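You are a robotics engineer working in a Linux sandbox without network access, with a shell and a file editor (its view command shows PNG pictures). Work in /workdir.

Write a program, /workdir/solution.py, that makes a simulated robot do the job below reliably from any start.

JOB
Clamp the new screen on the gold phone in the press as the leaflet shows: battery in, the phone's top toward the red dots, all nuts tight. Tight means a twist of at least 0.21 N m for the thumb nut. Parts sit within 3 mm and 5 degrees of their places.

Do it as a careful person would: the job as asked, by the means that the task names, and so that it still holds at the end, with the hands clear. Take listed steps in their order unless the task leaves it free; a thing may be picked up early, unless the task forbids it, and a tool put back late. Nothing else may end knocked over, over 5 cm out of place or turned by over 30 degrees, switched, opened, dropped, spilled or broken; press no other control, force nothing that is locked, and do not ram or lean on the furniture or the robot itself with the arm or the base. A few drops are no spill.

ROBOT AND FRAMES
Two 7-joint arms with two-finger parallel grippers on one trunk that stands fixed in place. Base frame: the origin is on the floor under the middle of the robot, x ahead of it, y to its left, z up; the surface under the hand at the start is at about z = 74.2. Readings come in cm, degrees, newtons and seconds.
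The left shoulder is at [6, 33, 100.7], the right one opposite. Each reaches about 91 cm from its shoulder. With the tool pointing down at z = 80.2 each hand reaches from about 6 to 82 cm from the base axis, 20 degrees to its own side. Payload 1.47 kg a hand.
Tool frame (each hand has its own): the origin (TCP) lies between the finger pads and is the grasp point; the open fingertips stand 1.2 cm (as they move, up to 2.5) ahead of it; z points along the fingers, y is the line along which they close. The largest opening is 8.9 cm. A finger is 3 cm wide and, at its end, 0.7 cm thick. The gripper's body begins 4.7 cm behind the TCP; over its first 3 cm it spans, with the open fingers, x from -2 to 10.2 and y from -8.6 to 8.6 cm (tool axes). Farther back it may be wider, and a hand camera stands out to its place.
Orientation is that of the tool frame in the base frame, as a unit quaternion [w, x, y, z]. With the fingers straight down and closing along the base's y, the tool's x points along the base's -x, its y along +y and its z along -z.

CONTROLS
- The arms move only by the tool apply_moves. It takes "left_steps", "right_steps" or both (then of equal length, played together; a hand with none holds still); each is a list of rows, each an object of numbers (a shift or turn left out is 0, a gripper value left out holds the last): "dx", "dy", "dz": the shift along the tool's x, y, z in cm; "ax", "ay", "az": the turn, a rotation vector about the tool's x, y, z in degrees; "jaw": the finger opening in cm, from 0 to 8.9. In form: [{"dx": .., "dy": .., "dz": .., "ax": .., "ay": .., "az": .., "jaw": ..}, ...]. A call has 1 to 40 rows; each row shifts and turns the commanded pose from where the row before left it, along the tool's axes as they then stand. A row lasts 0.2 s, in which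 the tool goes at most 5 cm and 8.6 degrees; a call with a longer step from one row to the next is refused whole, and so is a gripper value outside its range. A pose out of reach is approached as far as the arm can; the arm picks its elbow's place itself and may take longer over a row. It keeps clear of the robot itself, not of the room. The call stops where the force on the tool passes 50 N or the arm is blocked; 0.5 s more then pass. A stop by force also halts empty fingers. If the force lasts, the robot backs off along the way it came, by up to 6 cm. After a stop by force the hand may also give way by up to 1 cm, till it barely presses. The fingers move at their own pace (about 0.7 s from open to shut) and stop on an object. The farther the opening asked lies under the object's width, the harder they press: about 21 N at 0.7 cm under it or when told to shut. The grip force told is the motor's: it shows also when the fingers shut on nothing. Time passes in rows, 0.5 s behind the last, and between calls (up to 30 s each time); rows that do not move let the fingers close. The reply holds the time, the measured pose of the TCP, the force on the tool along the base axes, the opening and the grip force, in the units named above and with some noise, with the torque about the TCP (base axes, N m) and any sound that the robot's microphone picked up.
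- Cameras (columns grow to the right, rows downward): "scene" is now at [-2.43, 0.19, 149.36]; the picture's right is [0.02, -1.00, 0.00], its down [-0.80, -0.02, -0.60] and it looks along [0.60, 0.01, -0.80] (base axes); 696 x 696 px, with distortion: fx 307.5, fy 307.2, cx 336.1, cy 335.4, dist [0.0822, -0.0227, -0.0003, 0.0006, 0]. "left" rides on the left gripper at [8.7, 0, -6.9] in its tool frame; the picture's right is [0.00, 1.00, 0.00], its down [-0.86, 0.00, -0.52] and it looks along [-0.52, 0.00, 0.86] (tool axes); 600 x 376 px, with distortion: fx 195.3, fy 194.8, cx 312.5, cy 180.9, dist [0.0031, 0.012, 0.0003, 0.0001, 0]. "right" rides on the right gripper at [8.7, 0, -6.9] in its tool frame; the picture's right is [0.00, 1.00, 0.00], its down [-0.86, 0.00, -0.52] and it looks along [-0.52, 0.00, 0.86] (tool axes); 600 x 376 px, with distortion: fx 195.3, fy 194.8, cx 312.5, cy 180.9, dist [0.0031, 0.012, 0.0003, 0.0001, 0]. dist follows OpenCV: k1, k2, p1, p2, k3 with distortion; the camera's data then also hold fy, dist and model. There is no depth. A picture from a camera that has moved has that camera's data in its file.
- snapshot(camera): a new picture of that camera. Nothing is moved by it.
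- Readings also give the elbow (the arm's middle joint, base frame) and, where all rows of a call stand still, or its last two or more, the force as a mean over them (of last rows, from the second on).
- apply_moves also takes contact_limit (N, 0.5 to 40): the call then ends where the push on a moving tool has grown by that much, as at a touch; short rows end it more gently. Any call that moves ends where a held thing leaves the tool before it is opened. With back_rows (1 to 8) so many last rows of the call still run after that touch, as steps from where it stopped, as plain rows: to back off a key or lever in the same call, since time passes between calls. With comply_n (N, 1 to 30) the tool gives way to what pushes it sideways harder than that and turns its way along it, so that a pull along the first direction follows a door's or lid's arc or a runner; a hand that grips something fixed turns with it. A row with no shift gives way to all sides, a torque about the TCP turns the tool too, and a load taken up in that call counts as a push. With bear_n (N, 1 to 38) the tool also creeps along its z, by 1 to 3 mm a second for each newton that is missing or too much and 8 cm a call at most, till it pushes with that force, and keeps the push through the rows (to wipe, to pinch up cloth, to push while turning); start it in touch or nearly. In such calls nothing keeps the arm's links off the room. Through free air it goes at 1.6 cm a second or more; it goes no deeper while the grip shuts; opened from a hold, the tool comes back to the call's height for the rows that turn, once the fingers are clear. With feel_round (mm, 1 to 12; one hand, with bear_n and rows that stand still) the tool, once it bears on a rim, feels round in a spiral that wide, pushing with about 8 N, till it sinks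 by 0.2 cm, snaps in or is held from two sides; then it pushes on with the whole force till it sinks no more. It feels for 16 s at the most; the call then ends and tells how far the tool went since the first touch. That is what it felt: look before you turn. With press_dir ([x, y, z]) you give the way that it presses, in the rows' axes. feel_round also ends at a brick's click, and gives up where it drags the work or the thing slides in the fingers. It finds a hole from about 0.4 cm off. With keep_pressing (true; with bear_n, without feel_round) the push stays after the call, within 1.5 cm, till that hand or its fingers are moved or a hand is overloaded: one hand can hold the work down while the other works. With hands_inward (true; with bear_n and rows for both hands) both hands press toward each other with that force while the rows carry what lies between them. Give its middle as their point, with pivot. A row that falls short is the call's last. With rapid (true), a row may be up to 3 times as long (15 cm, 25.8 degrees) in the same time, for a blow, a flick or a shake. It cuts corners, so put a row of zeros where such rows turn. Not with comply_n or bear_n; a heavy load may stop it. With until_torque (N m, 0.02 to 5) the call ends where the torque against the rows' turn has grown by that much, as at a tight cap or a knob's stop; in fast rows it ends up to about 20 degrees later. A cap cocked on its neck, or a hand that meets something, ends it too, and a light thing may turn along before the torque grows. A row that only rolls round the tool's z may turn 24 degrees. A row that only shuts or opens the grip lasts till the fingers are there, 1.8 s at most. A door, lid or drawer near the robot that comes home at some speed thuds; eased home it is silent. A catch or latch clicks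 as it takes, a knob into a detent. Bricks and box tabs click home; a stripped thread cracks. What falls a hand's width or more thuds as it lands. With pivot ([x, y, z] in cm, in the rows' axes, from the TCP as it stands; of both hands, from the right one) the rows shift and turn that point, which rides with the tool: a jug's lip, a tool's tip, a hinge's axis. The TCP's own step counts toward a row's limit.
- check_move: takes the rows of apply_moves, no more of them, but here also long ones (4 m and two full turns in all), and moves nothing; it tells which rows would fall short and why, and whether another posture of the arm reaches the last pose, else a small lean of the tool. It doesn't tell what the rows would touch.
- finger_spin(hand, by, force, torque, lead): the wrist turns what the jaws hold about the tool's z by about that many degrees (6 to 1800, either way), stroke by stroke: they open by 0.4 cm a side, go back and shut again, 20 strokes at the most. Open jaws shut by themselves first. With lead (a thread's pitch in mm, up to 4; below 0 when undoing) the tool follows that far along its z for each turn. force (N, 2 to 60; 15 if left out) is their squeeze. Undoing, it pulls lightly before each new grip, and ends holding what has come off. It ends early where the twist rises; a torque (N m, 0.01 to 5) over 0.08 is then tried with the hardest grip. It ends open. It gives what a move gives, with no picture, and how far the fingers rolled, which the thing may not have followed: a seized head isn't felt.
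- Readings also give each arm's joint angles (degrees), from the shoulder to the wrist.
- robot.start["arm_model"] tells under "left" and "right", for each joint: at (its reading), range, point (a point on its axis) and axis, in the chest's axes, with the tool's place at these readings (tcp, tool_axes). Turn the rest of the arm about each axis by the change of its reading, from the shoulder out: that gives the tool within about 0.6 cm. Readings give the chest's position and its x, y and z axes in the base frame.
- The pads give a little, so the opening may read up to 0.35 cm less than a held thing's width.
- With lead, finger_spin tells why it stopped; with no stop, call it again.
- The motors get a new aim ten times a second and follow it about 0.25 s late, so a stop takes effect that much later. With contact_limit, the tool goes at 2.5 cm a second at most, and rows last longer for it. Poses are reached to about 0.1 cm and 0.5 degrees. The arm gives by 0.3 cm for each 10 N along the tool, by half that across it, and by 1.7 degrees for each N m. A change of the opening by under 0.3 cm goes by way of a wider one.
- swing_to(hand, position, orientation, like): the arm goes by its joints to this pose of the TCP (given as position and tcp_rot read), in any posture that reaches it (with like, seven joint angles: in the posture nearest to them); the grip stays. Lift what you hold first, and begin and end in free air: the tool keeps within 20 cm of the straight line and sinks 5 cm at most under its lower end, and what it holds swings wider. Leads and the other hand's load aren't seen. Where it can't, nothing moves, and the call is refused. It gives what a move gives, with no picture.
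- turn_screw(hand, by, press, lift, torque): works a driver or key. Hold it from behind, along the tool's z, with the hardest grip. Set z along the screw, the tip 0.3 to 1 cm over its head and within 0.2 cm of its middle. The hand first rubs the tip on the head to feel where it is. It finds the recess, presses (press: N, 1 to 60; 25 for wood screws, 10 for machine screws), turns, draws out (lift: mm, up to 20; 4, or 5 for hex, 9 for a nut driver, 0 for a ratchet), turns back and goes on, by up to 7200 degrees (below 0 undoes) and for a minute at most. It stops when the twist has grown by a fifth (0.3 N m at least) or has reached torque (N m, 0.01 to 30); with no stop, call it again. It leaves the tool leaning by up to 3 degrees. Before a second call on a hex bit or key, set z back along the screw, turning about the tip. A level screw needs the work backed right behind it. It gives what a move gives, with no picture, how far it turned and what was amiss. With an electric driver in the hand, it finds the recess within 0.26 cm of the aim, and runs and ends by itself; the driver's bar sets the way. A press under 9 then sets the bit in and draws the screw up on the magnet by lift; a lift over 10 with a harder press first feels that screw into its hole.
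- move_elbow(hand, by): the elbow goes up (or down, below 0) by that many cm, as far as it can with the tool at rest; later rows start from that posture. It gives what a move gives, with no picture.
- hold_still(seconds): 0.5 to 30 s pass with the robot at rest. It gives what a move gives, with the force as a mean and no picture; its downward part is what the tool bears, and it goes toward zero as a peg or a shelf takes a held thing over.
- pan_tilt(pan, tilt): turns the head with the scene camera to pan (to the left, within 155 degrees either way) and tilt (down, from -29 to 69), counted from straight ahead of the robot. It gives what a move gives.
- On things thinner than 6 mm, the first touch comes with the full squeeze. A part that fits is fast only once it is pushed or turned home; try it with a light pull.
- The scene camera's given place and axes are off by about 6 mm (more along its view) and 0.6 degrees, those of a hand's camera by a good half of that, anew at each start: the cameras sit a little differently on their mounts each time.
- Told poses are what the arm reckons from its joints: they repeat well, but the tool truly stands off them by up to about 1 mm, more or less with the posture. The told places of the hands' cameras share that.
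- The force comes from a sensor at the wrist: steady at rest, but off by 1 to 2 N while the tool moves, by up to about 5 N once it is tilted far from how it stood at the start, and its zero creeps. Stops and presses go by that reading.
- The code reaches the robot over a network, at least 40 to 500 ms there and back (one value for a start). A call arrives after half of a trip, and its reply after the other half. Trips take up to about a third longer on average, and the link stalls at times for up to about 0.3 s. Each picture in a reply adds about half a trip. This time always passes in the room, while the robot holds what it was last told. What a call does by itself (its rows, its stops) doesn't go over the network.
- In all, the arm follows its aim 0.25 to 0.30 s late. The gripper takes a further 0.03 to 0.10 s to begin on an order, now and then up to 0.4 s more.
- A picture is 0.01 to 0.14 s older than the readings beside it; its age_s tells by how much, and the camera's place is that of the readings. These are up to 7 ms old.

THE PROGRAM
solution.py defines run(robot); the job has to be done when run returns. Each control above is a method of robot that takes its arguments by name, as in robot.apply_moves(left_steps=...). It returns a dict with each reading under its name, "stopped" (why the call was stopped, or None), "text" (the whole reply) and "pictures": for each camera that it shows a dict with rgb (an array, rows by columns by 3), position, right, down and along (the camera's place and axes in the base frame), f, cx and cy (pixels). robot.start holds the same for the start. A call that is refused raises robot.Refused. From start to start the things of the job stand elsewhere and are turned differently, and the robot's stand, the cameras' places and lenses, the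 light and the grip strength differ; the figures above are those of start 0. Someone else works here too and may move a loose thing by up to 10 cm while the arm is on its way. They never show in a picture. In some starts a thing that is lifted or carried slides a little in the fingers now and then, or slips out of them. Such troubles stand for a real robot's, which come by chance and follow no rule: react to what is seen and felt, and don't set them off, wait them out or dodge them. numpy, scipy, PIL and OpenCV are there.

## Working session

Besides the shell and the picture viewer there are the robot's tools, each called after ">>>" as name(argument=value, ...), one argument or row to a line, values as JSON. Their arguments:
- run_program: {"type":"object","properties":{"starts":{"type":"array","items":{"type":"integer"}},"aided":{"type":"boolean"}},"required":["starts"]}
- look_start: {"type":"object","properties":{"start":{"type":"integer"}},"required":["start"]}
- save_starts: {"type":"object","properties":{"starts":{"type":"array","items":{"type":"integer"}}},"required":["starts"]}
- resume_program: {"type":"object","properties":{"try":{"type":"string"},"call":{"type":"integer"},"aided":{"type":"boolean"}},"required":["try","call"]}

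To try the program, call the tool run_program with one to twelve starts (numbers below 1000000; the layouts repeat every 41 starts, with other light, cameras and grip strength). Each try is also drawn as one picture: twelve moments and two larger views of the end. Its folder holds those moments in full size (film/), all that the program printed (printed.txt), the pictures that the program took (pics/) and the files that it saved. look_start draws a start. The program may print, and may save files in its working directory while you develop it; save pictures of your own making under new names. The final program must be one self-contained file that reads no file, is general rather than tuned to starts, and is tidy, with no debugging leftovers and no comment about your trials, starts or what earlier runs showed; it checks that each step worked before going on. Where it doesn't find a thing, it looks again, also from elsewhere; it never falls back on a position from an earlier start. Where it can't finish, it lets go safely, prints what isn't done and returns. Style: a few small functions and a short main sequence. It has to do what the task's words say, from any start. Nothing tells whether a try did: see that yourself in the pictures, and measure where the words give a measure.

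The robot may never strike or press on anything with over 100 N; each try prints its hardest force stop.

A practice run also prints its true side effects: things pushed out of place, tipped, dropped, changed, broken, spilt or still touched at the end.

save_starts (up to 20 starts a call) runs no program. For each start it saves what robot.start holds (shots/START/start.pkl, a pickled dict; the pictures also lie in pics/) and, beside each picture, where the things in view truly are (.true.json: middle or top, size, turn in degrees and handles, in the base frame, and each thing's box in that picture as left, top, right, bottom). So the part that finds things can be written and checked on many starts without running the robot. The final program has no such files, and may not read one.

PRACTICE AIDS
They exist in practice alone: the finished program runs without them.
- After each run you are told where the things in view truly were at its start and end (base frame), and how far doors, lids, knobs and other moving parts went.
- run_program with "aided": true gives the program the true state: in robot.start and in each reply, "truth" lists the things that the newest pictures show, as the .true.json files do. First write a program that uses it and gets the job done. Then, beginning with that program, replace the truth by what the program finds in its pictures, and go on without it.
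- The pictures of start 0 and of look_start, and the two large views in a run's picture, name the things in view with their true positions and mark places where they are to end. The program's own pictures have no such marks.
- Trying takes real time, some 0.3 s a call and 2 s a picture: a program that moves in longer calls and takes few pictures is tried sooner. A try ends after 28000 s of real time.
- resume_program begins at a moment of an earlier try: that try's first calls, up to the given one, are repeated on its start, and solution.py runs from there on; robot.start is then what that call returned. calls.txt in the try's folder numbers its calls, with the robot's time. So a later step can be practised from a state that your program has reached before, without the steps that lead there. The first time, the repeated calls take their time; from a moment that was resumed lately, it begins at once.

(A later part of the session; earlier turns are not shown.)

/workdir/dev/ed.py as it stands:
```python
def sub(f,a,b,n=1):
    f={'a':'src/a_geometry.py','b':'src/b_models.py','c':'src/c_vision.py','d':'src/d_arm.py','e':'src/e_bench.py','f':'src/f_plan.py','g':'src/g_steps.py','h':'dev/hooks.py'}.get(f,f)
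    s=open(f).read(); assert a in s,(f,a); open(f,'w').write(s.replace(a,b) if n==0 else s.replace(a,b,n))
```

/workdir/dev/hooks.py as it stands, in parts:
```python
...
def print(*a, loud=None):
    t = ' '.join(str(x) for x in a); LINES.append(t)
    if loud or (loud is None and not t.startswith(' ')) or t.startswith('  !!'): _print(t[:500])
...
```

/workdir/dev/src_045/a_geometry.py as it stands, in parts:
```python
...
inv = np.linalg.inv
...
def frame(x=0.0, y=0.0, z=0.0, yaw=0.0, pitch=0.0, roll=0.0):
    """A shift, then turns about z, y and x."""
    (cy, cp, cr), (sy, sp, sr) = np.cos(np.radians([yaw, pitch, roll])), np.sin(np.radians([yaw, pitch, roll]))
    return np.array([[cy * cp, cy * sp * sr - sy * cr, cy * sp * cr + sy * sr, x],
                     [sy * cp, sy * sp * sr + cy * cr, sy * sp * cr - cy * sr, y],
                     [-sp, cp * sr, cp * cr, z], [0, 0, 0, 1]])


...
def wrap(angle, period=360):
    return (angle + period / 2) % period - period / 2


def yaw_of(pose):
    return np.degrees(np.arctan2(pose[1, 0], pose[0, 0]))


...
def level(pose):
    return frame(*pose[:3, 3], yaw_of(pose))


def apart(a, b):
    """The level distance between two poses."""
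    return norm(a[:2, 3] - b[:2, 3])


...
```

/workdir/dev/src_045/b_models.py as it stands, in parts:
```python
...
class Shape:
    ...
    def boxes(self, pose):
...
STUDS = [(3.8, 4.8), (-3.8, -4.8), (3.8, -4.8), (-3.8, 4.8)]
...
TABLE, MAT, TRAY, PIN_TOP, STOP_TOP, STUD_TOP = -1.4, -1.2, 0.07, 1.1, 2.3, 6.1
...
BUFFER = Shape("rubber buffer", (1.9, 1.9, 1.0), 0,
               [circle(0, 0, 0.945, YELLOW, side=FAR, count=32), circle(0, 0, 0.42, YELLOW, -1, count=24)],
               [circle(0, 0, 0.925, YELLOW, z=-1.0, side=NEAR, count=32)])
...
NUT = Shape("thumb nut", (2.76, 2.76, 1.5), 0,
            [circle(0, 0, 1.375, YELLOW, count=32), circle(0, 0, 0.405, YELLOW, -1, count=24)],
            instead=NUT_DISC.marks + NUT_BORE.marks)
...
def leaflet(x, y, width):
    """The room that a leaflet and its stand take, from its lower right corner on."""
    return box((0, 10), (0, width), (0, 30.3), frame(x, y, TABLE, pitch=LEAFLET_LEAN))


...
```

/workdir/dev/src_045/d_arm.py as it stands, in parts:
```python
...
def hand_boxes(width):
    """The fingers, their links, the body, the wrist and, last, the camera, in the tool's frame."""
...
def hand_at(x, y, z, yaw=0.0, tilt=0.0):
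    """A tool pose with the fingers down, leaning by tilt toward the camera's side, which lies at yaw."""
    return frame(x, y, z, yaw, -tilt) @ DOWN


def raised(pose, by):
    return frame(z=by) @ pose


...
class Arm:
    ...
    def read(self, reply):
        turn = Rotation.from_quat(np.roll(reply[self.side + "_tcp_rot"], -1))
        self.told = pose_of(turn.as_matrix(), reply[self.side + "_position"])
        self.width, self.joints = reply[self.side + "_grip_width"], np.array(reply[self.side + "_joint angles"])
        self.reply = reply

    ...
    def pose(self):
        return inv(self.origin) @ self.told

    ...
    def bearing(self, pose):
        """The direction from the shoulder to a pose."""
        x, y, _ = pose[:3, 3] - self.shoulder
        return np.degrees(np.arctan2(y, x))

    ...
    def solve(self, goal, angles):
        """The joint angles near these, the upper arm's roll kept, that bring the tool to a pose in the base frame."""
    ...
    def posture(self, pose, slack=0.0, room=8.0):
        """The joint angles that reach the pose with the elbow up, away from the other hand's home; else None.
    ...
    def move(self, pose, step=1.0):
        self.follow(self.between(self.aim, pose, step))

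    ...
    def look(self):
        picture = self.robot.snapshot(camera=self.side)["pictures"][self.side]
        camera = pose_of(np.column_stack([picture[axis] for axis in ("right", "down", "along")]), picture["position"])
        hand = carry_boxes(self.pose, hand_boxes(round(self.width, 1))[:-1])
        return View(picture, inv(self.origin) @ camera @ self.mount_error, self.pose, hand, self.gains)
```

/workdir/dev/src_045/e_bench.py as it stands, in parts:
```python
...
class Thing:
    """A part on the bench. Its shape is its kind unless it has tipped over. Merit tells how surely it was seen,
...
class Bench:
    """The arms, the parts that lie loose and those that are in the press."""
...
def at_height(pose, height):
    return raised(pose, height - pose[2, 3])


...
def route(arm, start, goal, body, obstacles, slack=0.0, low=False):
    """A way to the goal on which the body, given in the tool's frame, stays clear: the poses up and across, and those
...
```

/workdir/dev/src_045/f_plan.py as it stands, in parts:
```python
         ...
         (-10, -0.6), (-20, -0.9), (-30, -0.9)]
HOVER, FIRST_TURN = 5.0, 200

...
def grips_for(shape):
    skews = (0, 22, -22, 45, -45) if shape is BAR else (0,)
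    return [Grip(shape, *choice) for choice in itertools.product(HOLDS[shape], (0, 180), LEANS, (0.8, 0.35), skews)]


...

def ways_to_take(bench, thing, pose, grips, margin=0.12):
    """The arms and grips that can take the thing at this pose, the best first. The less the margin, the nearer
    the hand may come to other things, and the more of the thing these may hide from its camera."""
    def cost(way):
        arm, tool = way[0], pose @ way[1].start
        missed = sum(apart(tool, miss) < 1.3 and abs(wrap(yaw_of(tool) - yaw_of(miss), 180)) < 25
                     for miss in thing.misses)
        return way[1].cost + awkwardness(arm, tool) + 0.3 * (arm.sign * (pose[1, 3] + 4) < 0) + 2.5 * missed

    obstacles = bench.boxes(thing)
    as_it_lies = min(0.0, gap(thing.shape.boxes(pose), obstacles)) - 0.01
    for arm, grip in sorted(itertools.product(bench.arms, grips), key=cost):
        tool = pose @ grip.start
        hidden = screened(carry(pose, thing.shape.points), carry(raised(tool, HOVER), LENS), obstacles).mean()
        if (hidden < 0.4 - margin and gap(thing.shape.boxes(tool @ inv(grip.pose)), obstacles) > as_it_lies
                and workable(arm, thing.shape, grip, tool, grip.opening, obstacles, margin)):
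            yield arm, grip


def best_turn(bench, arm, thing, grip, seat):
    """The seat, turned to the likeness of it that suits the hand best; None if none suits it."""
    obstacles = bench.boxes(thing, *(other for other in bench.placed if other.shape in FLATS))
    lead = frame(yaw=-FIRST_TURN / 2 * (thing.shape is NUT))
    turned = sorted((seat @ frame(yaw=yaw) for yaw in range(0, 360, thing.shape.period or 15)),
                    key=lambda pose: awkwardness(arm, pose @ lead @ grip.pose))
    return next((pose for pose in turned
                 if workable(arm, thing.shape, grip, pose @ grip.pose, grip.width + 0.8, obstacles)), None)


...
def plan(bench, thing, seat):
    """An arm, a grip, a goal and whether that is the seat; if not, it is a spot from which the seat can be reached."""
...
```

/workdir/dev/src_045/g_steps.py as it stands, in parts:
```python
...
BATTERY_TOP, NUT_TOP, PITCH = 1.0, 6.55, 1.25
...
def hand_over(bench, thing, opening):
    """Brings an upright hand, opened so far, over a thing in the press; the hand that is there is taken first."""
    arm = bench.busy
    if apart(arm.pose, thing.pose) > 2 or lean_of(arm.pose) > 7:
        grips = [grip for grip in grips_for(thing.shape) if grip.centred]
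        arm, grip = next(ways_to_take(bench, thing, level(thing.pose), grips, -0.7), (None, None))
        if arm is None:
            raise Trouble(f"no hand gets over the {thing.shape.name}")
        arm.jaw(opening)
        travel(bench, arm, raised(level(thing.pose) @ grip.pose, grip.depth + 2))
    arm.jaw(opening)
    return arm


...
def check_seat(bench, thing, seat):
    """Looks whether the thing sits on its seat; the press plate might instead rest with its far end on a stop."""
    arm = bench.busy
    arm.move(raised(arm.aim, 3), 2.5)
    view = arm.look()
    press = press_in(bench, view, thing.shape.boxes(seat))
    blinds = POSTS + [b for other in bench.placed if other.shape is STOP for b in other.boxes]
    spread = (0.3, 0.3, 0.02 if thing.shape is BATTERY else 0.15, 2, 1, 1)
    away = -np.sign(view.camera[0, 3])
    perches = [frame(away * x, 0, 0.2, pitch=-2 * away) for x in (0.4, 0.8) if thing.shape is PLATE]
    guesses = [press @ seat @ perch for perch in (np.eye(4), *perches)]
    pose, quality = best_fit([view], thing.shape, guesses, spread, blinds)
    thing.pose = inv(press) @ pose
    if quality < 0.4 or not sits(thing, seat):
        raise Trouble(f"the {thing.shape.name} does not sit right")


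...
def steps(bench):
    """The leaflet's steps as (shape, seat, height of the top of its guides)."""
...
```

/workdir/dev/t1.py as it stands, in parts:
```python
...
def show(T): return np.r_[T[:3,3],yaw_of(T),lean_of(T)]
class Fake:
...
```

```bash
cd /workdir && tail -n +1 dev/t19.py dev/t20.py | cut -c1-220; tail -2 runs/042_start100/log.txt | cut -c1-200; tail -3 runs/045_start65/calls.txt | cut -c1-200; grep -ho "end call.*" runs/03[5-9]*/log.txt | head -20 | tr '\n' ';'
```

```text
==> dev/t19.py <==
"""hidden share in the first close look"""
exec(open('dev/r.py').read().split("if __name__")[0])
rows=[]
for d in sorted(glob.glob('runs/041_*')+glob.glob('runs/038_*')):
    L=pickle.load(open(d+'/log.pkl','rb'))
    for f in L['fits']:
        if f['who']=='find_again' and len(f['views'])==1:
            v=L['views'][f['views'][0]]; sh=BY.get(f['shape']) or NUT_HUB_UP
            eye=carry(v['tool'],(8.7,0,-6.9))
            rows.append((round(screened(carry(f['guess'],sh.points),eye,f['blinds']).mean(),2),round(f['q'],2),d[5:],f['shape'],f['views'][0]))
rows.sort(reverse=True); print(len(rows))
[print(*r) for r in sorted(rows,key=lambda r:r[1]) if 0.45<r[1]<0.73]

==> dev/t20.py <==
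"""plate in hand, flats on their seats"""
exec(open('dev/r.py').read().split("if __name__")[0])
import json
def seats(shape,seat):
    rise=STOP_TOP+shape.height-seat[2,3]
    return [seat]+[frame(x,0,rise/2)@seat@frame(pitch=-np.sign(x*seat[0,0])*np.degrees(rise/LONG)) for x in (0.4,-0.4,0.8,-0.8)]
def hand(v,g,tag):
    sp=(0.3,0.1,0.1,0.5,1.5,0.5); out=[]
    for sh in (PLATE,PLATE_OVER_PAD):
        out.append([(round(float(p[0,3]-g[0,3]),2),round(float(q),2)) for p,q in (fit([v],sh,frame(dx)@g,sp) for dx in (0,0.15,-0.15))])
    print(tag,'hand',*out,flush=True)
def chk(v,sh,g,bl,tag):
    rs=[fit([v],sh,s,(0.3,0.3,0.15,2,1,1),bl) for s in seats(sh,g)]
    b=max(rs[1:],key=lambda r:r[1])
    if sh is PLATE or b[1]>rs[0][1]-0.03 and norm((b[0]-g)[:3,3])>0.25: print(tag,'seat',sh.name,*[(round(float(p[0,3]-g[0,3]),2),round(float(p[2,3]-g[2,3]),2),round(float(q),2)) for p,q in (rs[0],b)],flush=True)
if sys.argv[1]=='20':
    def view(n):
        j=json.load(open(f'runs/043_start20/pics/{n}_left.json')); j['rgb']=cv2.imread(f'runs/043_start20/pics/{n}_left.png')[...,::-1].copy()
        cam=inv(frame(58.03,4.5,75.4))@pose_of(np.column_stack([j[a] for a in ('right','down','along')]),j['position'])
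        v=View(j,cam,np.eye(4),[],white_balance(j['rgb']))
        p,q=best_fit([v],PRESS,[frame(x,y) for x in (-.3,0,.3) for y in (-.3,0,.3)],(.5,.5,.5,1,1,1),POSTS+PLATE.boxes(frame(z=3.5))); v.camera=inv(p)@cam; print('press',show(p),q); return v
    stops=[b for s in (1,-1) for b in STOP.boxes(frame(7.45*s,0,STOP_TOP,90*s))]
    v=view(359); 
    for x in (0,-.2): hand(v,frame(x,0,4.1),f'20 {x}')
    chk(view(367),PLATE,frame(z=2.9),POSTS+stops,'20')
else:
  for d in sorted(glob.glob(f'runs/{sys.argv[1]}_*')):
    R=Run(d[5:8]+'_'+d.split('start')[1]); first=True
    for f in R.fits:
        if f['shape']=='press plate' and f['who']=='in_hand' and first: hand(R.view(f['views'][0]),f['guess'],d[5:]); first=False
        if f['who']=='check_seat' and BY[f['shape']] in (PAD,PHONE,SCREEN,PLATE): chk(R.view(f['views'][0]),BY[f['shape']],f['guess'],list(f['blinds']),d[5:])
    #441 t809 r swing_totravel/straighten/swing [-22.02 -40.    27.     0.01   0.23] w2.72 g0.1 F[-0.8, -0.4, -1.0] T[0.05, -0.13, 0.02]
end call 441 real 195
494 1189.6 s snapshot
495 1222.8 s apply_moves
496 1224.0 s swing_to
end call 578 real 529;end call 343 real 119;end call 367 real 208;end call 767 real 2749;end call 537 real 1642;end call 897 real 3435;end call 733 real 3258;end call 591 real 2456;end call 827 real 3176;end call 616 real 2399;end call 592 real 2842;end call 587 real 2491;end call 596 real 2300;end call 662 real 2934;end call 634 real 2454;end call 610 real 51;
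```

View /workdir/runs/045_start65/film.png

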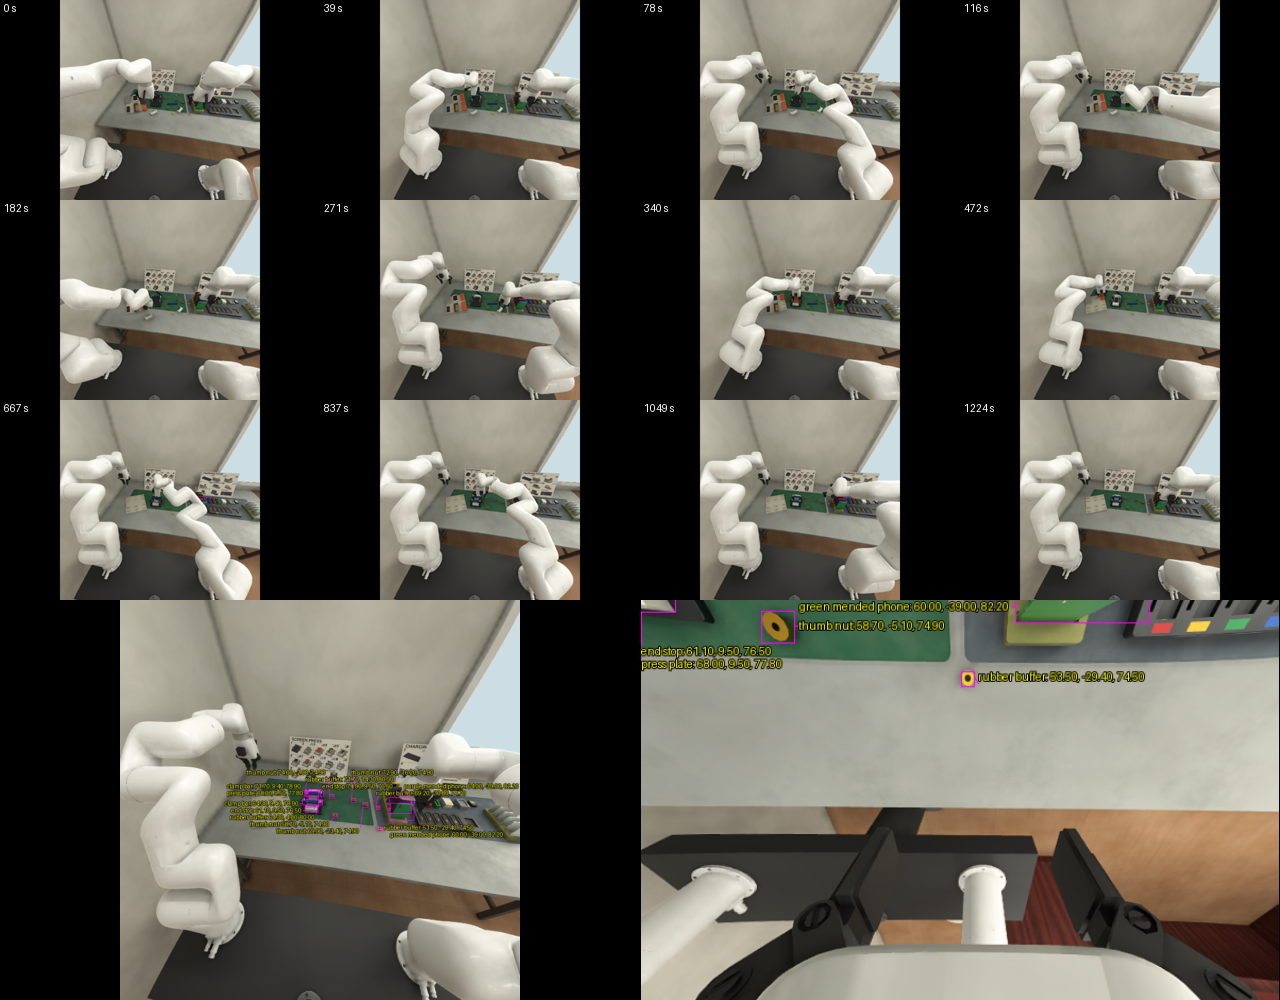

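```bash
cd /workdir && cat > dev/t22.py <<'EOF'
exec(open('dev/t1.py').read())
def make():
    b=Bench(Fake(65))
    for a in b.arms: a.origin=frame(68,9.5,75.4)
    b.leaflet=leaflet(20.1,-21.3,42.6)
    def T(k,x,y,z): return Thing(k,frame(x-68,y-9.5,z-75.4+k.height/2),1)
    b.loose=[T(BUFFER,69.2,-30.8,74.7),T(BUFFER,53.5,-29.4,74.5),T(NUT,58.7,-5.1,74.9),T(NUT,72.9,-16.2,74.9),T(NUT,74.6,-2,74.9),T(NUT,69.9,-23.4,74.9)]
    for i,(sh,seat,_) in zip(range(12),steps(b)): b.placed.append(Thing(sh,seat,1))
    return b
if __name__=='__main__':
    b=make(); print([show(a.origin@frame(*a.shoulder)) for a in b.arms])
    t=time.time()
    for k,th in ((BUFFER,b.loose[0]),(NUT,b.loose[2])):
      for x,y in STUDS[2*(k is BUFFER):]:
        g=[g for g in grips_for(k) if g.centred][0]
        print(k.name,x,y,[best_turn(b,a,th,g,frame(x,y,5.1 if k is BUFFER else NUT_TOP)) is not None for a in b.arms],round(time.time()-t),flush=True)
    for th in b.loose[:2]:
      for m in (0.12,-0.3,-0.7):
        w=list(itertools.islice(ways_to_take(b,th,th.pose,grips_for(BUFFER),m),3))
        print(show(th.pose),m,[(a.side,g.yaw,g.tilt,g.opening) for a,g in w],round(time.time()-t),flush=True)
        if w: break
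EOF
timeout 150 python dev/t22.py
```

```text
[array([  5.99,  32.98, 100.71,   0.  ,   0.  ]), array([  6.01, -33.02, 100.71,   0.  ,   0.  ])]
rubber buffer 3.8 -4.8 [False, False] 0
rubber buffer -3.8 4.8 [True, False] 0
thumb nut 3.8 4.8 [True, False] 1
thumb nut -3.8 -4.8 [True, True] 1
thumb nut 3.8 -4.8 [False, False] 1
thumb nut -3.8 4.8 [True, False] 1
[  1.2 -40.3  -0.2   0.    0. ] 0.12 [('right', 75, -20, 3.5), ('right', 90, -20, 3.5), ('right', 105, -20, 3.5)] 2
[-14.5 -38.9  -0.4   0.    0. ] 0.12 [('right', 0, 0, 3.5), ('right', 15, 0, 3.5), ('right', 345, 0, 3.5)] 2
```

```bash
cd /workdir && cat > dev/t23.py <<'EOF'
exec(open('dev/t22.py').read().split("if __name__")[0])
b=make(); a=b.left
for k,top in ((BUFFER,5.1),(NUT,NUT_TOP)):
  g=[g for g in grips_for(k) if g.centred][0]
  for x,y in ((3.8,-4.8),(3.8,4.8)):
    for h in (0,2.5,HOVER):
        p=raised(frame(x,y,top,-20)@g.pose,h); br=a.bearing(p)
        ang=a.solve(a.origin@p,(-a.sign*br,30,0,95,0,55,a.sign*wrap(yaw_of(p)-br)))
        print(k.name,x,y,h,round(p[2,3],1),ang,[a.posture(p,s) is not None for s in (0,0.3,0.5,0.6,1.2)])
print(a.limits.T)
EOF
timeout 100 python dev/t23.py; grep -n "workable(\|slack" src/*.py | cut -c1-170
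```

```text
rubber buffer 3.8 -4.8 0 6.8 [23.27 65.99  0.   38.32 -0.01 75.67  3.25] [True, True, True, True, True]
rubber buffer 3.8 -4.8 2.5 9.3 [23.27 65.91  0.   34.39 -0.01 79.66  3.25] [False, False, True, True, True]
rubber buffer 3.8 -4.8 5.0 11.8 None [False, False, False, False, False]
rubber buffer 3.8 4.8 0 6.8 [15.86 52.68  0.   62.27 -0.01 65.06 -4.16] [True, True, True, True, True]
rubber buffer 3.8 4.8 2.5 9.3 [15.86 51.25  0.   60.63 -0.01 68.12 -4.16] [True, True, True, True, True]
rubber buffer 3.8 4.8 5.0 11.8 [15.86 50.19  0.   58.36 -0.01 71.44 -4.16] [True, True, True, True, True]
thumb nut 3.8 -4.8 0 7.9 [23.27 65.82  0.   36.87 -0.01 77.28  3.25] [False, True, True, True, True]
thumb nut 3.8 -4.8 2.5 10.4 [23.27 67.04  0.   30.56 -0.01 82.38  3.25] [False, False, False, False, True]
thumb nut 3.8 -4.8 5.0 12.9 None [False, False, False, False, False]
thumb nut 3.8 4.8 0 7.9 [15.86 52.02  0.   61.63 -0.01 66.35 -4.16] [True, True, True, True, True]
thumb nut 3.8 4.8 2.5 10.4 [15.86 50.74  0.   59.74 -0.01 69.52 -4.16] [True, True, True, True, True]
thumb nut 3.8 4.8 5.0 12.9 [15.86 49.87  0.   57.16 -0.01 72.97 -4.16] [True, True, True, True, True]
[[-175. -116. -175.   -3. -175.  -95. -175.]
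 [ 175.  118.  175.  181.  175.  178.  175.]]
src/d_arm.py:104:    def at_ease(self, angles, slack, room):
src/d_arm.py:108:        leaning = -24 * np.sin(np.radians(angles[1] + 2 * slack))
src/d_arm.py:110:        return ((spare > np.array([10, 10, 10, 2, 10, 10, 20]) * (1 - slack / 2)).all()
src/d_arm.py:111:                and angles[3] > 38 - 10 * slack and angles[5] > 20 - 8 * slack
src/d_arm.py:114:    def posture(self, pose, slack=0.0, room=8.0):
src/d_arm.py:116:        A slack of up to 1 lets the arm go nearer to its limits."""
src/d_arm.py:117:        if apart(pose, HOMES[-self.sign]) < 20 - 3 * slack:
src/d_arm.py:122:        return angles if angles is not None and self.at_ease(angles, slack, room) else None
src/e_bench.py:59:def route(arm, start, goal, body, obstacles, slack=0.0, low=False):
src/e_bench.py:66:        return clearance(pose) > margin and (np.allclose(pose, start) or arm.posture(pose, slack, 10.5) is not None)
src/e_bench.py:88:    for slack, stops in itertools.product((0.5, 1.2), ([arm.aim, goal], [arm.aim, home, goal])):
src/e_bench.py:89:        legs = [route(arm, a, b, body, obstacles, slack, bool(thing)) for a, b in zip(stops, stops[1:])]
src/f_plan.py:62:def workable(arm, shape, grip, tool, opening, obstacles, margin=0.12):
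src/f_plan.py:65:    states, slack = [(0, opening), (0, grip.width), (HOVER / 2, opening), (HOVER, opening)], 0.6 * (margin < 0)
src/f_plan.py:68:            and all(arm.posture(raised(tool, height), slack) is not None for height in (0, HOVER))
src/f_plan.py:69:            and route(arm, raised(tool, 2), arm.home, body, obstacles, slack))
src/f_plan.py:87:                and workable(arm, thing.shape, grip, tool, grip.opening, obstacles, margin)):
src/f_plan.py:98:                 if workable(arm, thing.shape, grip, pose @ grip.pose, grip.width + 0.8, obstacles)), None)
src/f_plan.py:133:    return (goal for goal in goals if workable(arm, thing.shape, grip, goal @ grip.pose, grip.width + 0.8, obstacles))
src/g_steps.py:80:    slack = 1.0 if shape is BATTERY else np.clip(entry - 0.5, 0.15, 1.0)
src/g_steps.py:82:    if touched and shape not in FLATS and arm.pose[2, 3] > z + slack:
src/g_steps.py:84:        touched = arm.pose[2, 3] < z + slack or arm.lower((z - 0.1, 0.15))
src/g_steps.py:85:        slack = entry - 0.8 if shape is BUFFER else slack
src/g_steps.py:86:    return not touched or arm.pose[2, 3] < z + slack
```

```bash
cd /workdir && cat > /tmp/e.py <<'EOF'
exec(open('dev/ed.py').read())
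sub('f','HOVER, FIRST_TURN = 5.0, 200','HOVER, LOW_HOVER, FIRST_TURN = 5.0, 2.5, 200')
sub('f','''def workable(arm, shape, grip, tool, opening, obstacles, margin=0.12):
    """Whether the hand can come straight down to the tool pose, shut on a part there, and take that away.
    The less the margin, the more the arm may stretch."""
    states, slack = [(0, opening), (0, grip.width), (HOVER / 2, opening), (HOVER, opening)], 0.6 * (margin < 0)
''','''def far_out(bench, shape, seat):
    """Whether this is a seat on a stud over which neither hand can hover upright with its arm at ease."""
    over = (seat @ grips_for(shape)[0].pose)[:3, 3] + (0, 0, HOVER)
    return not shape.period and all(arm.posture(hand_at(*over, arm.bearing(seat))) is None for arm in bench.arms)


def workable(arm, shape, grip, tool, opening, obstacles, margin=0.12, far=False):
    """Whether the hand can come straight down to the tool pose, shut on a part there, and take that away.
    The less the margin, the more the arm may stretch; to a far place it stretches fully and comes in low."""
    hover, slack = (LOW_HOVER, 1.2) if far else (HOVER, 0.6 * (margin < 0))
    states = [(0, opening), (0, grip.width), (hover / 2, opening), (hover, opening)]
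''')
sub('f','is not None for height in (0, HOVER))','is not None for height in (0, hover))')
sub('f','def ways_to_take(bench, thing, pose, grips, margin=0.12):','def ways_to_take(bench, thing, pose, grips, margin=0.12, far=False):')
sub('f','grip.opening, obstacles, margin)):','grip.opening, obstacles, margin, far)):')
sub('f','''    lead = frame(yaw=-FIRST_TURN / 2 * (thing.shape is NUT))
''','''    lead, far = frame(yaw=-FIRST_TURN / 2 * (thing.shape is NUT)), far_out(bench, thing.shape, seat)
''')
sub('f','pose @ grip.pose, grip.width + 0.8, obstacles)), None)','pose @ grip.pose, grip.width + 0.8, obstacles, far=far)), None)')
sub('g','''        grips = [grip for grip in grips_for(thing.shape) if grip.centred]
        arm, grip = next(ways_to_take(bench, thing, level(thing.pose), grips, -0.7), (None, None))
''','''        grips, pose = [grip for grip in grips_for(thing.shape) if grip.centred], level(thing.pose)
        arm, grip = next(ways_to_take(bench, thing, pose, grips, -0.7, far_out(bench, thing.shape, pose)), (None, None))
''')
sub('g','raised(level(thing.pose) @ grip.pose, grip.depth + 2))','raised(pose @ grip.pose, LOW_HOVER))')
sub('g','''    arm.move(raised(arm.aim, 3), 2.5)
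    view = arm.look()
''','''    arm.move(frame(-3 * far_out(bench, thing.shape, seat), 0, 3) @ arm.aim, 2.5)
    view = arm.look()
''')
EOF
python /tmp/e.py && diff -r src dev/src_045 | grep -c '^[<>]'
cat > dev/t24.py <<'EOF'
exec(open('dev/t22.py').read().split("if __name__")[0])
b=make(); t=time.time()
def legs(arm,a,g,body,obs,low):
    home=at_height(arm.home,6) if low else arm.home
    for slack,stops in itertools.product((0.5,1.2),([a,g],[a,home,g])):
        L=[route(arm,p,q,body,obs,slack,low) for p,q in zip(stops,stops[1:])]
        if all(L):
            P=[p for o,d in L for p in o+d]; E=[arm.posture(p,1.5) for p in P]
            return slack,len(stops),'min elbow',min(round(e[3]) if e is not None else -1 for e in E)
todo=[(BUFFER,frame(x,y,5.1)) for x,y in STUDS[2:]]+[(NUT,frame(x,y,NUT_TOP)) for x,y in STUDS]
for sh,seat in todo:
    th=min((q for q in b.loose if q.kind is sh),key=lambda q:apart(q.pose,seat))
    for _ in range(3):
        arm,grip,goal,direct=plan(b,th,seat); held=inv(grip.pose); entry=STUD_TOP+sh.height-seat[2,3]
        print(sh.name,show(th.pose),arm.side,grip.yaw,grip.tilt,show(goal),direct,far_out(b,sh,seat),round(time.time()-t),flush=True)
        if direct: print('   in',legs(arm,raised(th.pose@grip.pose,2),raised(goal,entry+0.8)@grip.pose,[*hand_boxes(grip.width),*sh.boxes(held)],b.boxes(th),True))
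        th.pose=goal
        if direct: break
    if sh is NUT: print('   over',next(((a.side,legs(a,a.home,raised(seat@g.pose,LOW_HOVER),hand_boxes(4.2),b.boxes(),False)) for a,g in ways_to_take(b,th,seat,[g for g in grips_for(NUT) if g.centred],-0.7,far_out(b,sh,seat))),None))
    b.loose.remove(th); b.placed.append(th)
    print('   out',legs(arm,frame(-3*far_out(b,sh,seat),0,5.2)@goal@grip.pose,arm.home,hand_boxes(3.5),b.boxes(),False))
for x in (58,63,68):
    for y in (-5.5,-0.5,4.5,9.5,14.5):
        for a in b.arms: a.origin=frame(x,y,75.4)
        print(x,y,[int(far_out(b,NUT,frame(*s,NUT_TOP))) for s in STUDS],end='; ')
EOF
timeout 120 python dev/t24.py; echo
cat > solution.py <<'EOF'
import numpy as np
def run(robot):
    r = robot.swing_to(hand="left", position=[62, 8, 92], orientation=[0, 0.97, -0.243, 0], like=[23, 45, 0, 70, 0, 65, 0])
    print(r["left_joint angles"])
    from scipy.spatial.transform import Rotation
    for z in (84.0, 85.0, 85.5, 86.0, 86.5, 87.0, 88.0):
        R = Rotation.from_quat(np.roll(r["left_tcp_rot"], -1)).as_matrix()
        d = R.T @ (np.array([71.8, 4.7, z]) - r["left_position"])
        print(z, robot.check_move(left_steps=[dict(dx=d[0], dy=d[1], dz=d[2])])["text"][:160])
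    r = robot.apply_moves(left_steps=[dict(zip(("dx", "dy", "dz"), R.T @ (np.array([71.8, 4.7, 86.0]) - r["left_position"]) / 8))] * 8)
    print(r["left_position"], r["left_joint angles"], r["left_tcp_rot"], r["stopped"], r["text"][:200])
EOF
```

```text
33
rubber buffer [  1.2 -40.3  -0.2   0.    0. ] right 75 -20 [  -2.    -15.     -0.3  -140.36    0.  ] False True 3
rubber buffer [  -2.    -15.     -0.3  -140.36    0.  ] left 120 0 [   3.8   -4.8    5.1 -135.     0. ] True True 4
   in (0.5, 2, 'min elbow', 33)
   out (0.5, 2, 'min elbow', 54)
rubber buffer [-14.5 -38.9  -0.4   0.    0. ] right 0 0 [ -2.   -15.    -0.3   24.64   0.  ] False False 9
rubber buffer [ -2.   -15.    -0.3   24.64   0.  ] left 315 0 [-3.8  4.8  5.1 30.   0. ] True False 10
   in (0.5, 2, 'min elbow', 44)
   out (0.5, 2, 'min elbow', 73)
thumb nut [  6.6  -11.5    0.25   0.     0.  ] right 15 16 [ -2.   -15.     0.2    9.64   0.  ] False False 13
thumb nut [ -2.   -15.     0.2    9.64   0.  ] left 330 0 [  3.8    4.8    6.55 120.     0.  ] True False 14
   in (0.5, 2, 'min elbow', 44)
   over ('left', (0.5, 2, 'min elbow', 59))
   out (0.5, 2, 'min elbow', 56)
thumb nut [ -9.3  -14.6    0.25   0.     0.  ] right 15 0 [ -3.8   -4.8    6.55 105.     0.  ] True False 15
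   in (0.5, 2, 'min elbow', 55)
   over ('right', (0.5, 2, 'min elbow', 53))
   out (0.5, 2, 'min elbow', 50)
thumb nut [  4.9  -25.7    0.25   0.     0.  ] right 0 0 [-10.   -15.     0.2   27.89   0.  ] False True 19
thumb nut [-10.   -15.     0.2   27.89   0.  ] left 315 0 [  3.8   -4.8    6.55 135.     0.  ] True True 21
   in (0.5, 2, 'min elbow', 33)
   over ('left', (1.2, 2, 'min elbow', 27))
   out (0.5, 2, 'min elbow', 53)
thumb nut [  1.9  -32.9    0.25   0.     0.  ] right 0 0 [-10.   -15.     0.2   27.89   0.  ] False False 26
thumb nut [-10.   -15.     0.2   27.89   0.  ] left 315 0 [ -3.8    4.8    6.55 135.     0.  ] True False 27
   in (0.5, 2, 'min elbow', 79)
   over ('left', (0.5, 2, 'min elbow', 73))
   out (0.5, 2, 'min elbow', 73)
58 -5.5 [0, 0, 0, 0]; 58 -0.5 [0, 0, 0, 0]; 58 4.5 [0, 0, 0, 0]; 58 9.5 [0, 0, 0, 0]; 58 14.5 [0, 0, 0, 0]; 63 -5.5 [0, 0, 0, 0]; 63 -0.5 [0, 0, 0, 0]; 63 4.5 [0, 0, 0, 0]; 63 9.5 [0, 0, 0, 0]; 63 14.5 [0, 0, 0, 0]; 68 -5.5 [1, 0, 0, 0]; 68 -0.5 [1, 0, 1, 0]; 68 4.5 [0, 0, 1, 0]; 68 9.5 [0, 0, 1, 0]; 68 14.5 [0, 0, 0, 0]; 
```

>>> resume_program(
  try="runs/045_start65",
  call=4,
)

```text
start 65: the program ran to its end; ended at 14 s after 9 calls; force stops 0; side effects: none; picture: runs/047_start65/film.png
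truly, at the start (base frame, cm): end stop middle [57.6, -19.0, 75.3], turned 144.0 degrees; end stop middle [50.0, 10.1, 75.1], turned 130.0 degrees; silicone pad middle [57.3, 23.1, 75.7], turned -67.0 degrees; silicone pad middle [72.1, 29.3, 75.7], turned -67.0 degrees; open phone middle [53.9, 31.4, 75.7], turned -67.0 degrees; flat battery pack middle [50.4, 39.7, 75.6], turned -67.0 degrees; new screen middle [68.6, 37.6, 75.6], turned -67.0 degrees; press plate middle [65.1, 45.9, 75.9], turned -67.0 degrees; clamp bar middle [66.1, -10.8, 74.8], turned 99.0 degrees; clamp bar middle [82.3, 7.4, 74.8], turned 49.0 degrees; rubber buffer middle [83.1, -16.1, 74.7], turned 45.0 degrees; rubber buffer middle [51.7, -11.0, 74.5], turned 102.0 degrees; rubber buffer middle [53.5, -29.4, 74.5], turned 168.0 degrees; rubber buffer middle [69.2, -30.8, 74.7], turned -161.0 degrees; thumb nut middle [58.7, -5.1, 74.9], turned 173.0 degrees; thumb nut middle [72.9, -16.2, 74.9], turned 147.0 degrees
truly, at the end (base frame, cm): end stop middle [57.6, -19.0, 75.3], turned 144.0 degrees; end stop middle [50.0, 10.1, 75.1], turned 130.0 degrees; silicone pad middle [57.3, 23.1, 75.7], turned -67.0 degrees; silicone pad middle [72.1, 29.3, 75.7], turned -67.0 degrees; open phone middle [53.9, 31.4, 75.7], turned -67.0 degrees; flat battery pack middle [50.4, 39.7, 75.6], turned -67.0 degrees; new screen middle [68.6, 37.6, 75.6], turned -67.0 degrees; press plate middle [65.1, 45.9, 75.9], turned -67.0 degrees; clamp bar middle [66.1, -10.8, 74.8], turned 99.0 degrees; clamp bar middle [82.3, 7.4, 74.8], turned 49.0 degrees; rubber buffer middle [83.1, -16.1, 74.7], turned 45.0 degrees; rubber buffer middle [51.7, -11.0, 74.5], turned 102.0 degrees; rubber buffer middle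 [53.5, -29.4, 74.5], turned 168.0 degrees; rubber buffer middle [69.2, -30.8, 74.7], turned -161.0 degrees; thumb nut middle [58.7, -5.1, 74.9], turned 173.0 degrees; thumb nut middle [72.9, -16.2, 74.9], turned 147.0 degrees
[15.1, 30.8, 12.0, 83.4, -6.8, 66.6, 0.0]
84.0 every row is in reach
85.0 every row is in reach
85.5 every row is in reach
86.0 every row is in reach
86.5 every row is in reach
87.0 every row is in reach
88.0 every row is in reach
[71.8, 4.75, 86.01] [20.9, 68.3, 9.2, 28.2, -8.8, 83.9, -2.7] [-0.001, 0.97, -0.242, 0.0] None t: 13.7
left_position: [71.8, 4.75, 86.01]
left_tcp_rot: [-0.001, 0.97, -0.242, 0.0]
left_force: [0.4, -0.4, -0.1]
left_wrist_torque: [0.06, 0.05, 0.0]
left_grip_width: 8.88
left_grasp_force: 0.0
left
```

```bash
cd /workdir && cp dev/final_045.py solution.py
```

```text
(no output)
```

```bash
cd /workdir && sed -i 's/HOVER, LOW_HOVER, FIRST_TURN = 5.0, 2.5, 200/HOVER, LOW_HOVER, FIRST_TURN = 5.0, 2.0, 200/' src/f_plan.py && sed -i 's/a.origin=frame(68,9.5,75.4)/a.origin=frame(68.2,9.4,75.45)/' dev/t22.py && timeout 100 python dev/t24.py | grep -v "^58" | cut -c1-130 && python dev/build.py final && cp solution.py dev/final_048.py && awk 'length>120' solution.py | wc -l; python -m pyflakes solution.py; diff dev/final_045.py solution.py
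```

```text
rubber buffer [  1.2 -40.3  -0.2   0.    0. ] right 75 -20 [  -2.    -15.     -0.3  -140.51    0.  ] False True 3
rubber buffer [  -2.    -15.     -0.3  -140.51    0.  ] left 120 0 [   3.8   -4.8    5.1 -135.     0. ] True True 4
   in (1.2, 2, 'min elbow', 26)
   out (0.5, 2, 'min elbow', 53)
rubber buffer [-14.5 -38.9  -0.4   0.    0. ] right 0 0 [ -2.   -15.    -0.3   24.49   0.  ] False False 10
rubber buffer [ -2.   -15.    -0.3   24.49   0.  ] left 315 0 [-3.8  4.8  5.1 30.   0. ] True False 12
   in (0.5, 2, 'min elbow', 42)
   out (0.5, 2, 'min elbow', 72)
thumb nut [  6.6  -11.5    0.25   0.     0.  ] right 15 16 [ -2.   -15.     0.2    9.49   0.  ] False False 15
thumb nut [ -2.   -15.     0.2    9.49   0.  ] left 330 0 [  3.8    4.8    6.55 120.     0.  ] True False 17
   in (0.5, 2, 'min elbow', 42)
   over ('left', (0.5, 2, 'min elbow', 58))
   out (0.5, 2, 'min elbow', 54)
thumb nut [ -9.3  -14.6    0.25   0.     0.  ] right 15 0 [ -3.8   -4.8    6.55 105.     0.  ] True False 17
   in (0.5, 2, 'min elbow', 54)
   over ('right', (0.5, 2, 'min elbow', 53))
   out (0.5, 2, 'min elbow', 49)
thumb nut [  4.9  -25.7    0.25   0.     0.  ] right 0 0 [-10.   -15.     0.2   27.72   0.  ] False True 22
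thumb nut [-10.   -15.     0.2   27.72   0.  ] left 315 0 [  3.8   -4.8    6.55 135.     0.  ] True True 24
   in (1.2, 2, 'min elbow', 26)
   over ('left', (1.2, 2, 'min elbow', 27))
   out (0.5, 2, 'min elbow', 51)
thumb nut [  1.9  -32.9    0.25   0.     0.  ] right 0 0 [-10.   -15.     0.2   27.72   0.  ] False False 30
thumb nut [-10.   -15.     0.2   27.72   0.  ] left 315 0 [ -3.8    4.8    6.55 135.     0.  ] True False 32
   in (0.5, 2, 'min elbow', 79)
   over ('left', (0.5, 2, 'min elbow', 72))
   out (0.5, 2, 'min elbow', 72)
1430 lines
0
963c963
< HOVER, FIRST_TURN = 5.0, 200
---
> HOVER, LOW_HOVER, FIRST_TURN = 5.0, 2.0, 200
1006c1006,1012
< def workable(arm, shape, grip, tool, opening, obstacles, margin=0.12):
---
> def far_out(bench, shape, seat):
>     """Whether this is a seat on a stud over which neither hand can hover upright with its arm at ease."""
>     over = (seat @ grips_for(shape)[0].pose)[:3, 3] + (0, 0, HOVER)
>     return not shape.period and all(arm.posture(hand_at(*over, arm.bearing(seat))) is None for arm in bench.arms)
> 
> 
> def workable(arm, shape, grip, tool, opening, obstacles, margin=0.12, far=False):
1008,1009c1014,1016
<     The less the margin, the more the arm may stretch."""
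<     states, slack = [(0, opening), (0, grip.width), (HOVER / 2, opening), (HOVER, opening)], 0.6 * (margin < 0)
---
>     The less the margin, the more the arm may stretch; to a far place it stretches fully and comes in low."""
>     hover, slack = (LOW_HOVER, 1.2) if far else (HOVER, 0.6 * (margin < 0))
>     states = [(0, opening), (0, grip.width), (hover / 2, opening), (hover, opening)]
1012c1019
<             and all(arm.posture(raised(tool, height), slack) is not None for height in (0, HOVER))
---
>             and all(arm.posture(raised(tool, height), slack) is not None for height in (0, hover))
1016c1023
< def ways_to_take(bench, thing, pose, grips, margin=0.12):
---
> def ways_to_take(bench, thing, pose, grips, margin=0.12, far=False):
1031c1038
<                 and workable(arm, thing.shape, grip, tool, grip.opening, obstacles, margin)):
---
>                 and workable(arm, thing.shape, grip, tool, grip.opening, obstacles, margin, far)):
1038c1045
<     lead = frame(yaw=-FIRST_TURN / 2 * (thing.shape is NUT))
---
>     lead, far = frame(yaw=-FIRST_TURN / 2 * (thing.shape is NUT)), far_out(bench, thing.shape, seat)
1042c1049
<                  if workable(arm, thing.shape, grip, pose @ grip.pose, grip.width + 0.8, obstacles)), None)
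---
>                  if workable(arm, thing.shape, grip, pose @ grip.pose, grip.width + 0.8, obstacles, far=far)), None)
1261,1262c1268,1269
<         grips = [grip for grip in grips_for(thing.shape) if grip.centred]
<         arm, grip = next(ways_to_take(bench, thing, level(thing.pose), grips, -0.7), (None, None))
---
>         grips, pose = [grip for grip in grips_for(thing.shape) if grip.centred], level(thing.pose)
>         arm, grip = next(ways_to_take(bench, thing, pose, grips, -0.7, far_out(bench, thing.shape, pose)), (None, None))
1266c1273
<         travel(bench, arm, raised(level(thing.pose) @ grip.pose, grip.depth + 2))
---
>         travel(bench, arm, raised(pose @ grip.pose, LOW_HOVER))
1331c1338
<     arm.move(raised(arm.aim, 3), 2.5)
---
>     arm.move(frame(-3 * far_out(bench, thing.shape, seat), 0, 3) @ arm.aim, 2.5)
python3.13: No module named pyflakes
```

>>> run_program(
  starts=[106,73],
)

```text
start 106: the program ran to its end; ended at 1990 s after 772 calls; force stops 0; side effects: none; picture: runs/048_start106/film.png
truly, at the start (base frame, cm): end stop middle [57.6, -19.0, 75.3], turned 144.0 degrees; end stop middle [50.0, 10.1, 75.1], turned 130.0 degrees; silicone pad middle [57.3, 23.1, 75.7], turned -67.0 degrees; silicone pad middle [72.1, 29.3, 75.7], turned -67.0 degrees; open phone middle [53.9, 31.4, 75.7], turned -67.0 degrees; flat battery pack middle [50.4, 39.7, 75.6], turned -67.0 degrees; new screen middle [68.6, 37.6, 75.6], turned -67.0 degrees; press plate middle [65.1, 45.9, 75.9], turned -67.0 degrees; clamp bar middle [66.1, -10.8, 74.8], turned 99.0 degrees; clamp bar middle [82.3, 7.4, 74.8], turned 49.0 degrees; rubber buffer middle [83.1, -16.1, 74.7], turned 45.0 degrees; rubber buffer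 middle [51.7, -11.0, 74.5], turned 102.0 degrees; rubber buffer middle [53.5, -29.4, 74.5], turned 168.0 degrees; rubber buffer middle [69.2, -30.8, 74.7], turned -161.0 degrees; thumb nut middle [58.7, -5.1, 74.9], turned 173.0 degrees; thumb nut middle [72.9, -16.2, 74.9], turned 147.0 degrees
truly, at the end (base frame, cm): end stop middle [61.2, 9.5, 76.5], turned 90.0 degrees; end stop middle [74.9, 9.5, 76.5], turned -90.0 degrees; press plate middle [68.1, 9.6, 77.8], turned -90.0 degrees; clamp bar middle [64.2, 9.6, 78.9], turned 90.0 degrees; clamp bar middle [71.9, 9.5, 78.9], turned 90.0 degrees; rubber buffer middle [64.2, 4.7, 80.0], turned 121.0 degrees; rubber buffer middle [64.3, 14.4, 80.0], turned -173.0 degrees; rubber buffer middle [71.9, 4.7, 80.0], turned 55.0 degrees; thumb nut middle [64.2, 4.7, 81.2], turned -96.0 degrees; thumb nut middle [71.8, 4.7, 81.2], turned -97.0 degrees; thumb nut middle [71.8, 14.3, 81.2], turned -88.0 degrees; thumb nut middle [64.2, 14.3, 81.2], turned -161.0 degrees; green mended phone middle [60.0, -39.0, 82.2], turned -180.0 degrees; purple mended phone middle [64.0, -39.0, 82.2], turned -180.0 degrees; parts board middle [61.2, 34.5, 74.8], turned -67.0 degrees; red mended phone middle [68.0, -39.0, 82.2], turned -180.0 degrees
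Trying again: stopped in row 8 (left hand): the held thing left the tool; the commanded pose is now the measured one
Trying again: a pose was out of reach

start 73: the program ran to its end; ended at 1542 s after 634 calls; force stops 0; side effects: none; picture: runs/048_start73/film.png
truly, at the start (base frame, cm): end stop middle [51.7, -5.9, 75.3], turned -3.0 degrees; end stop middle [70.3, 8.3, 75.3], turned 109.0 degrees; silicone pad middle [49.9, 27.8, 75.7], turned -90.0 degrees; silicone pad middle [65.9, 27.8, 75.7], turned -90.0 degrees; open phone middle [49.9, 36.8, 75.8], turned -90.0 degrees; flat battery pack middle [49.9, 45.8, 75.6], turned -90.0 degrees; new screen middle [65.9, 36.8, 75.6], turned -90.0 degrees; press plate middle [65.9, 45.8, 75.9], turned -90.0 degrees; clamp bar middle [66.7, -18.0, 74.8], turned -42.0 degrees; clamp bar middle [40.6, 3.3, 74.7], turned -12.0 degrees; rubber buffer middle [44.6, 20.9, 74.6], turned -30.0 degrees; rubber buffer middle [54.0, -28.4, 74.6], turned -39.0 degrees; rubber buffer middle [46.2, -21.9, 74.7], turned -35.0 degrees; rubber buffer middle [66.3, -5.6, 74.7], turned -41.0 degrees; thumb nut middle [39.4, -18.4, 74.7], turned 151.0 degrees; thumb nut middle [69.2, -28.6, 74.9], turned -49.0 degrees
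truly, at the end (base frame, cm): end stop middle [51.1, 9.5, 76.5], turned 90.0 degrees; end stop middle [64.9, 9.5, 76.5], turned -90.0 degrees; silicone pad middle [57.9, 9.5, 77.1], turned -90.0 degrees; press plate middle [58.0, 9.5, 77.8], turned -90.0 degrees; clamp bar middle [54.2, 9.6, 78.9], turned 90.0 degrees; clamp bar middle [61.7, 9.6, 78.9], turned 90.0 degrees; rubber buffer middle [61.8, 14.4, 80.0], turned -29.0 degrees; rubber buffer middle [54.2, 14.2, 80.0], turned -26.0 degrees; rubber buffer middle [61.8, 4.7, 80.0], turned -37.0 degrees; rubber buffer middle [54.2, 4.7, 80.0], turned -43.0 degrees; thumb nut middle [61.8, 4.7, 81.2], turned -139.0 degrees; thumb nut middle [54.2, 14.3, 81.2], turned 71.0 degrees; thumb nut middle [54.2, 4.7, 81.2], turned -10.0 degrees; thumb nut middle [61.8, 14.3, 81.2], turned 103.0 degrees; green mended phone middle [50.0, -39.0, 82.2], turned -180.0 degrees; parts board middle [57.9, 36.8, 74.8], turned -90.0 degrees
Trying again: the thumb nut has moved in the fingers
```

```bash
cd /workdir && cmp solution.py dev/final_048.py && echo same
```

```text
same
```

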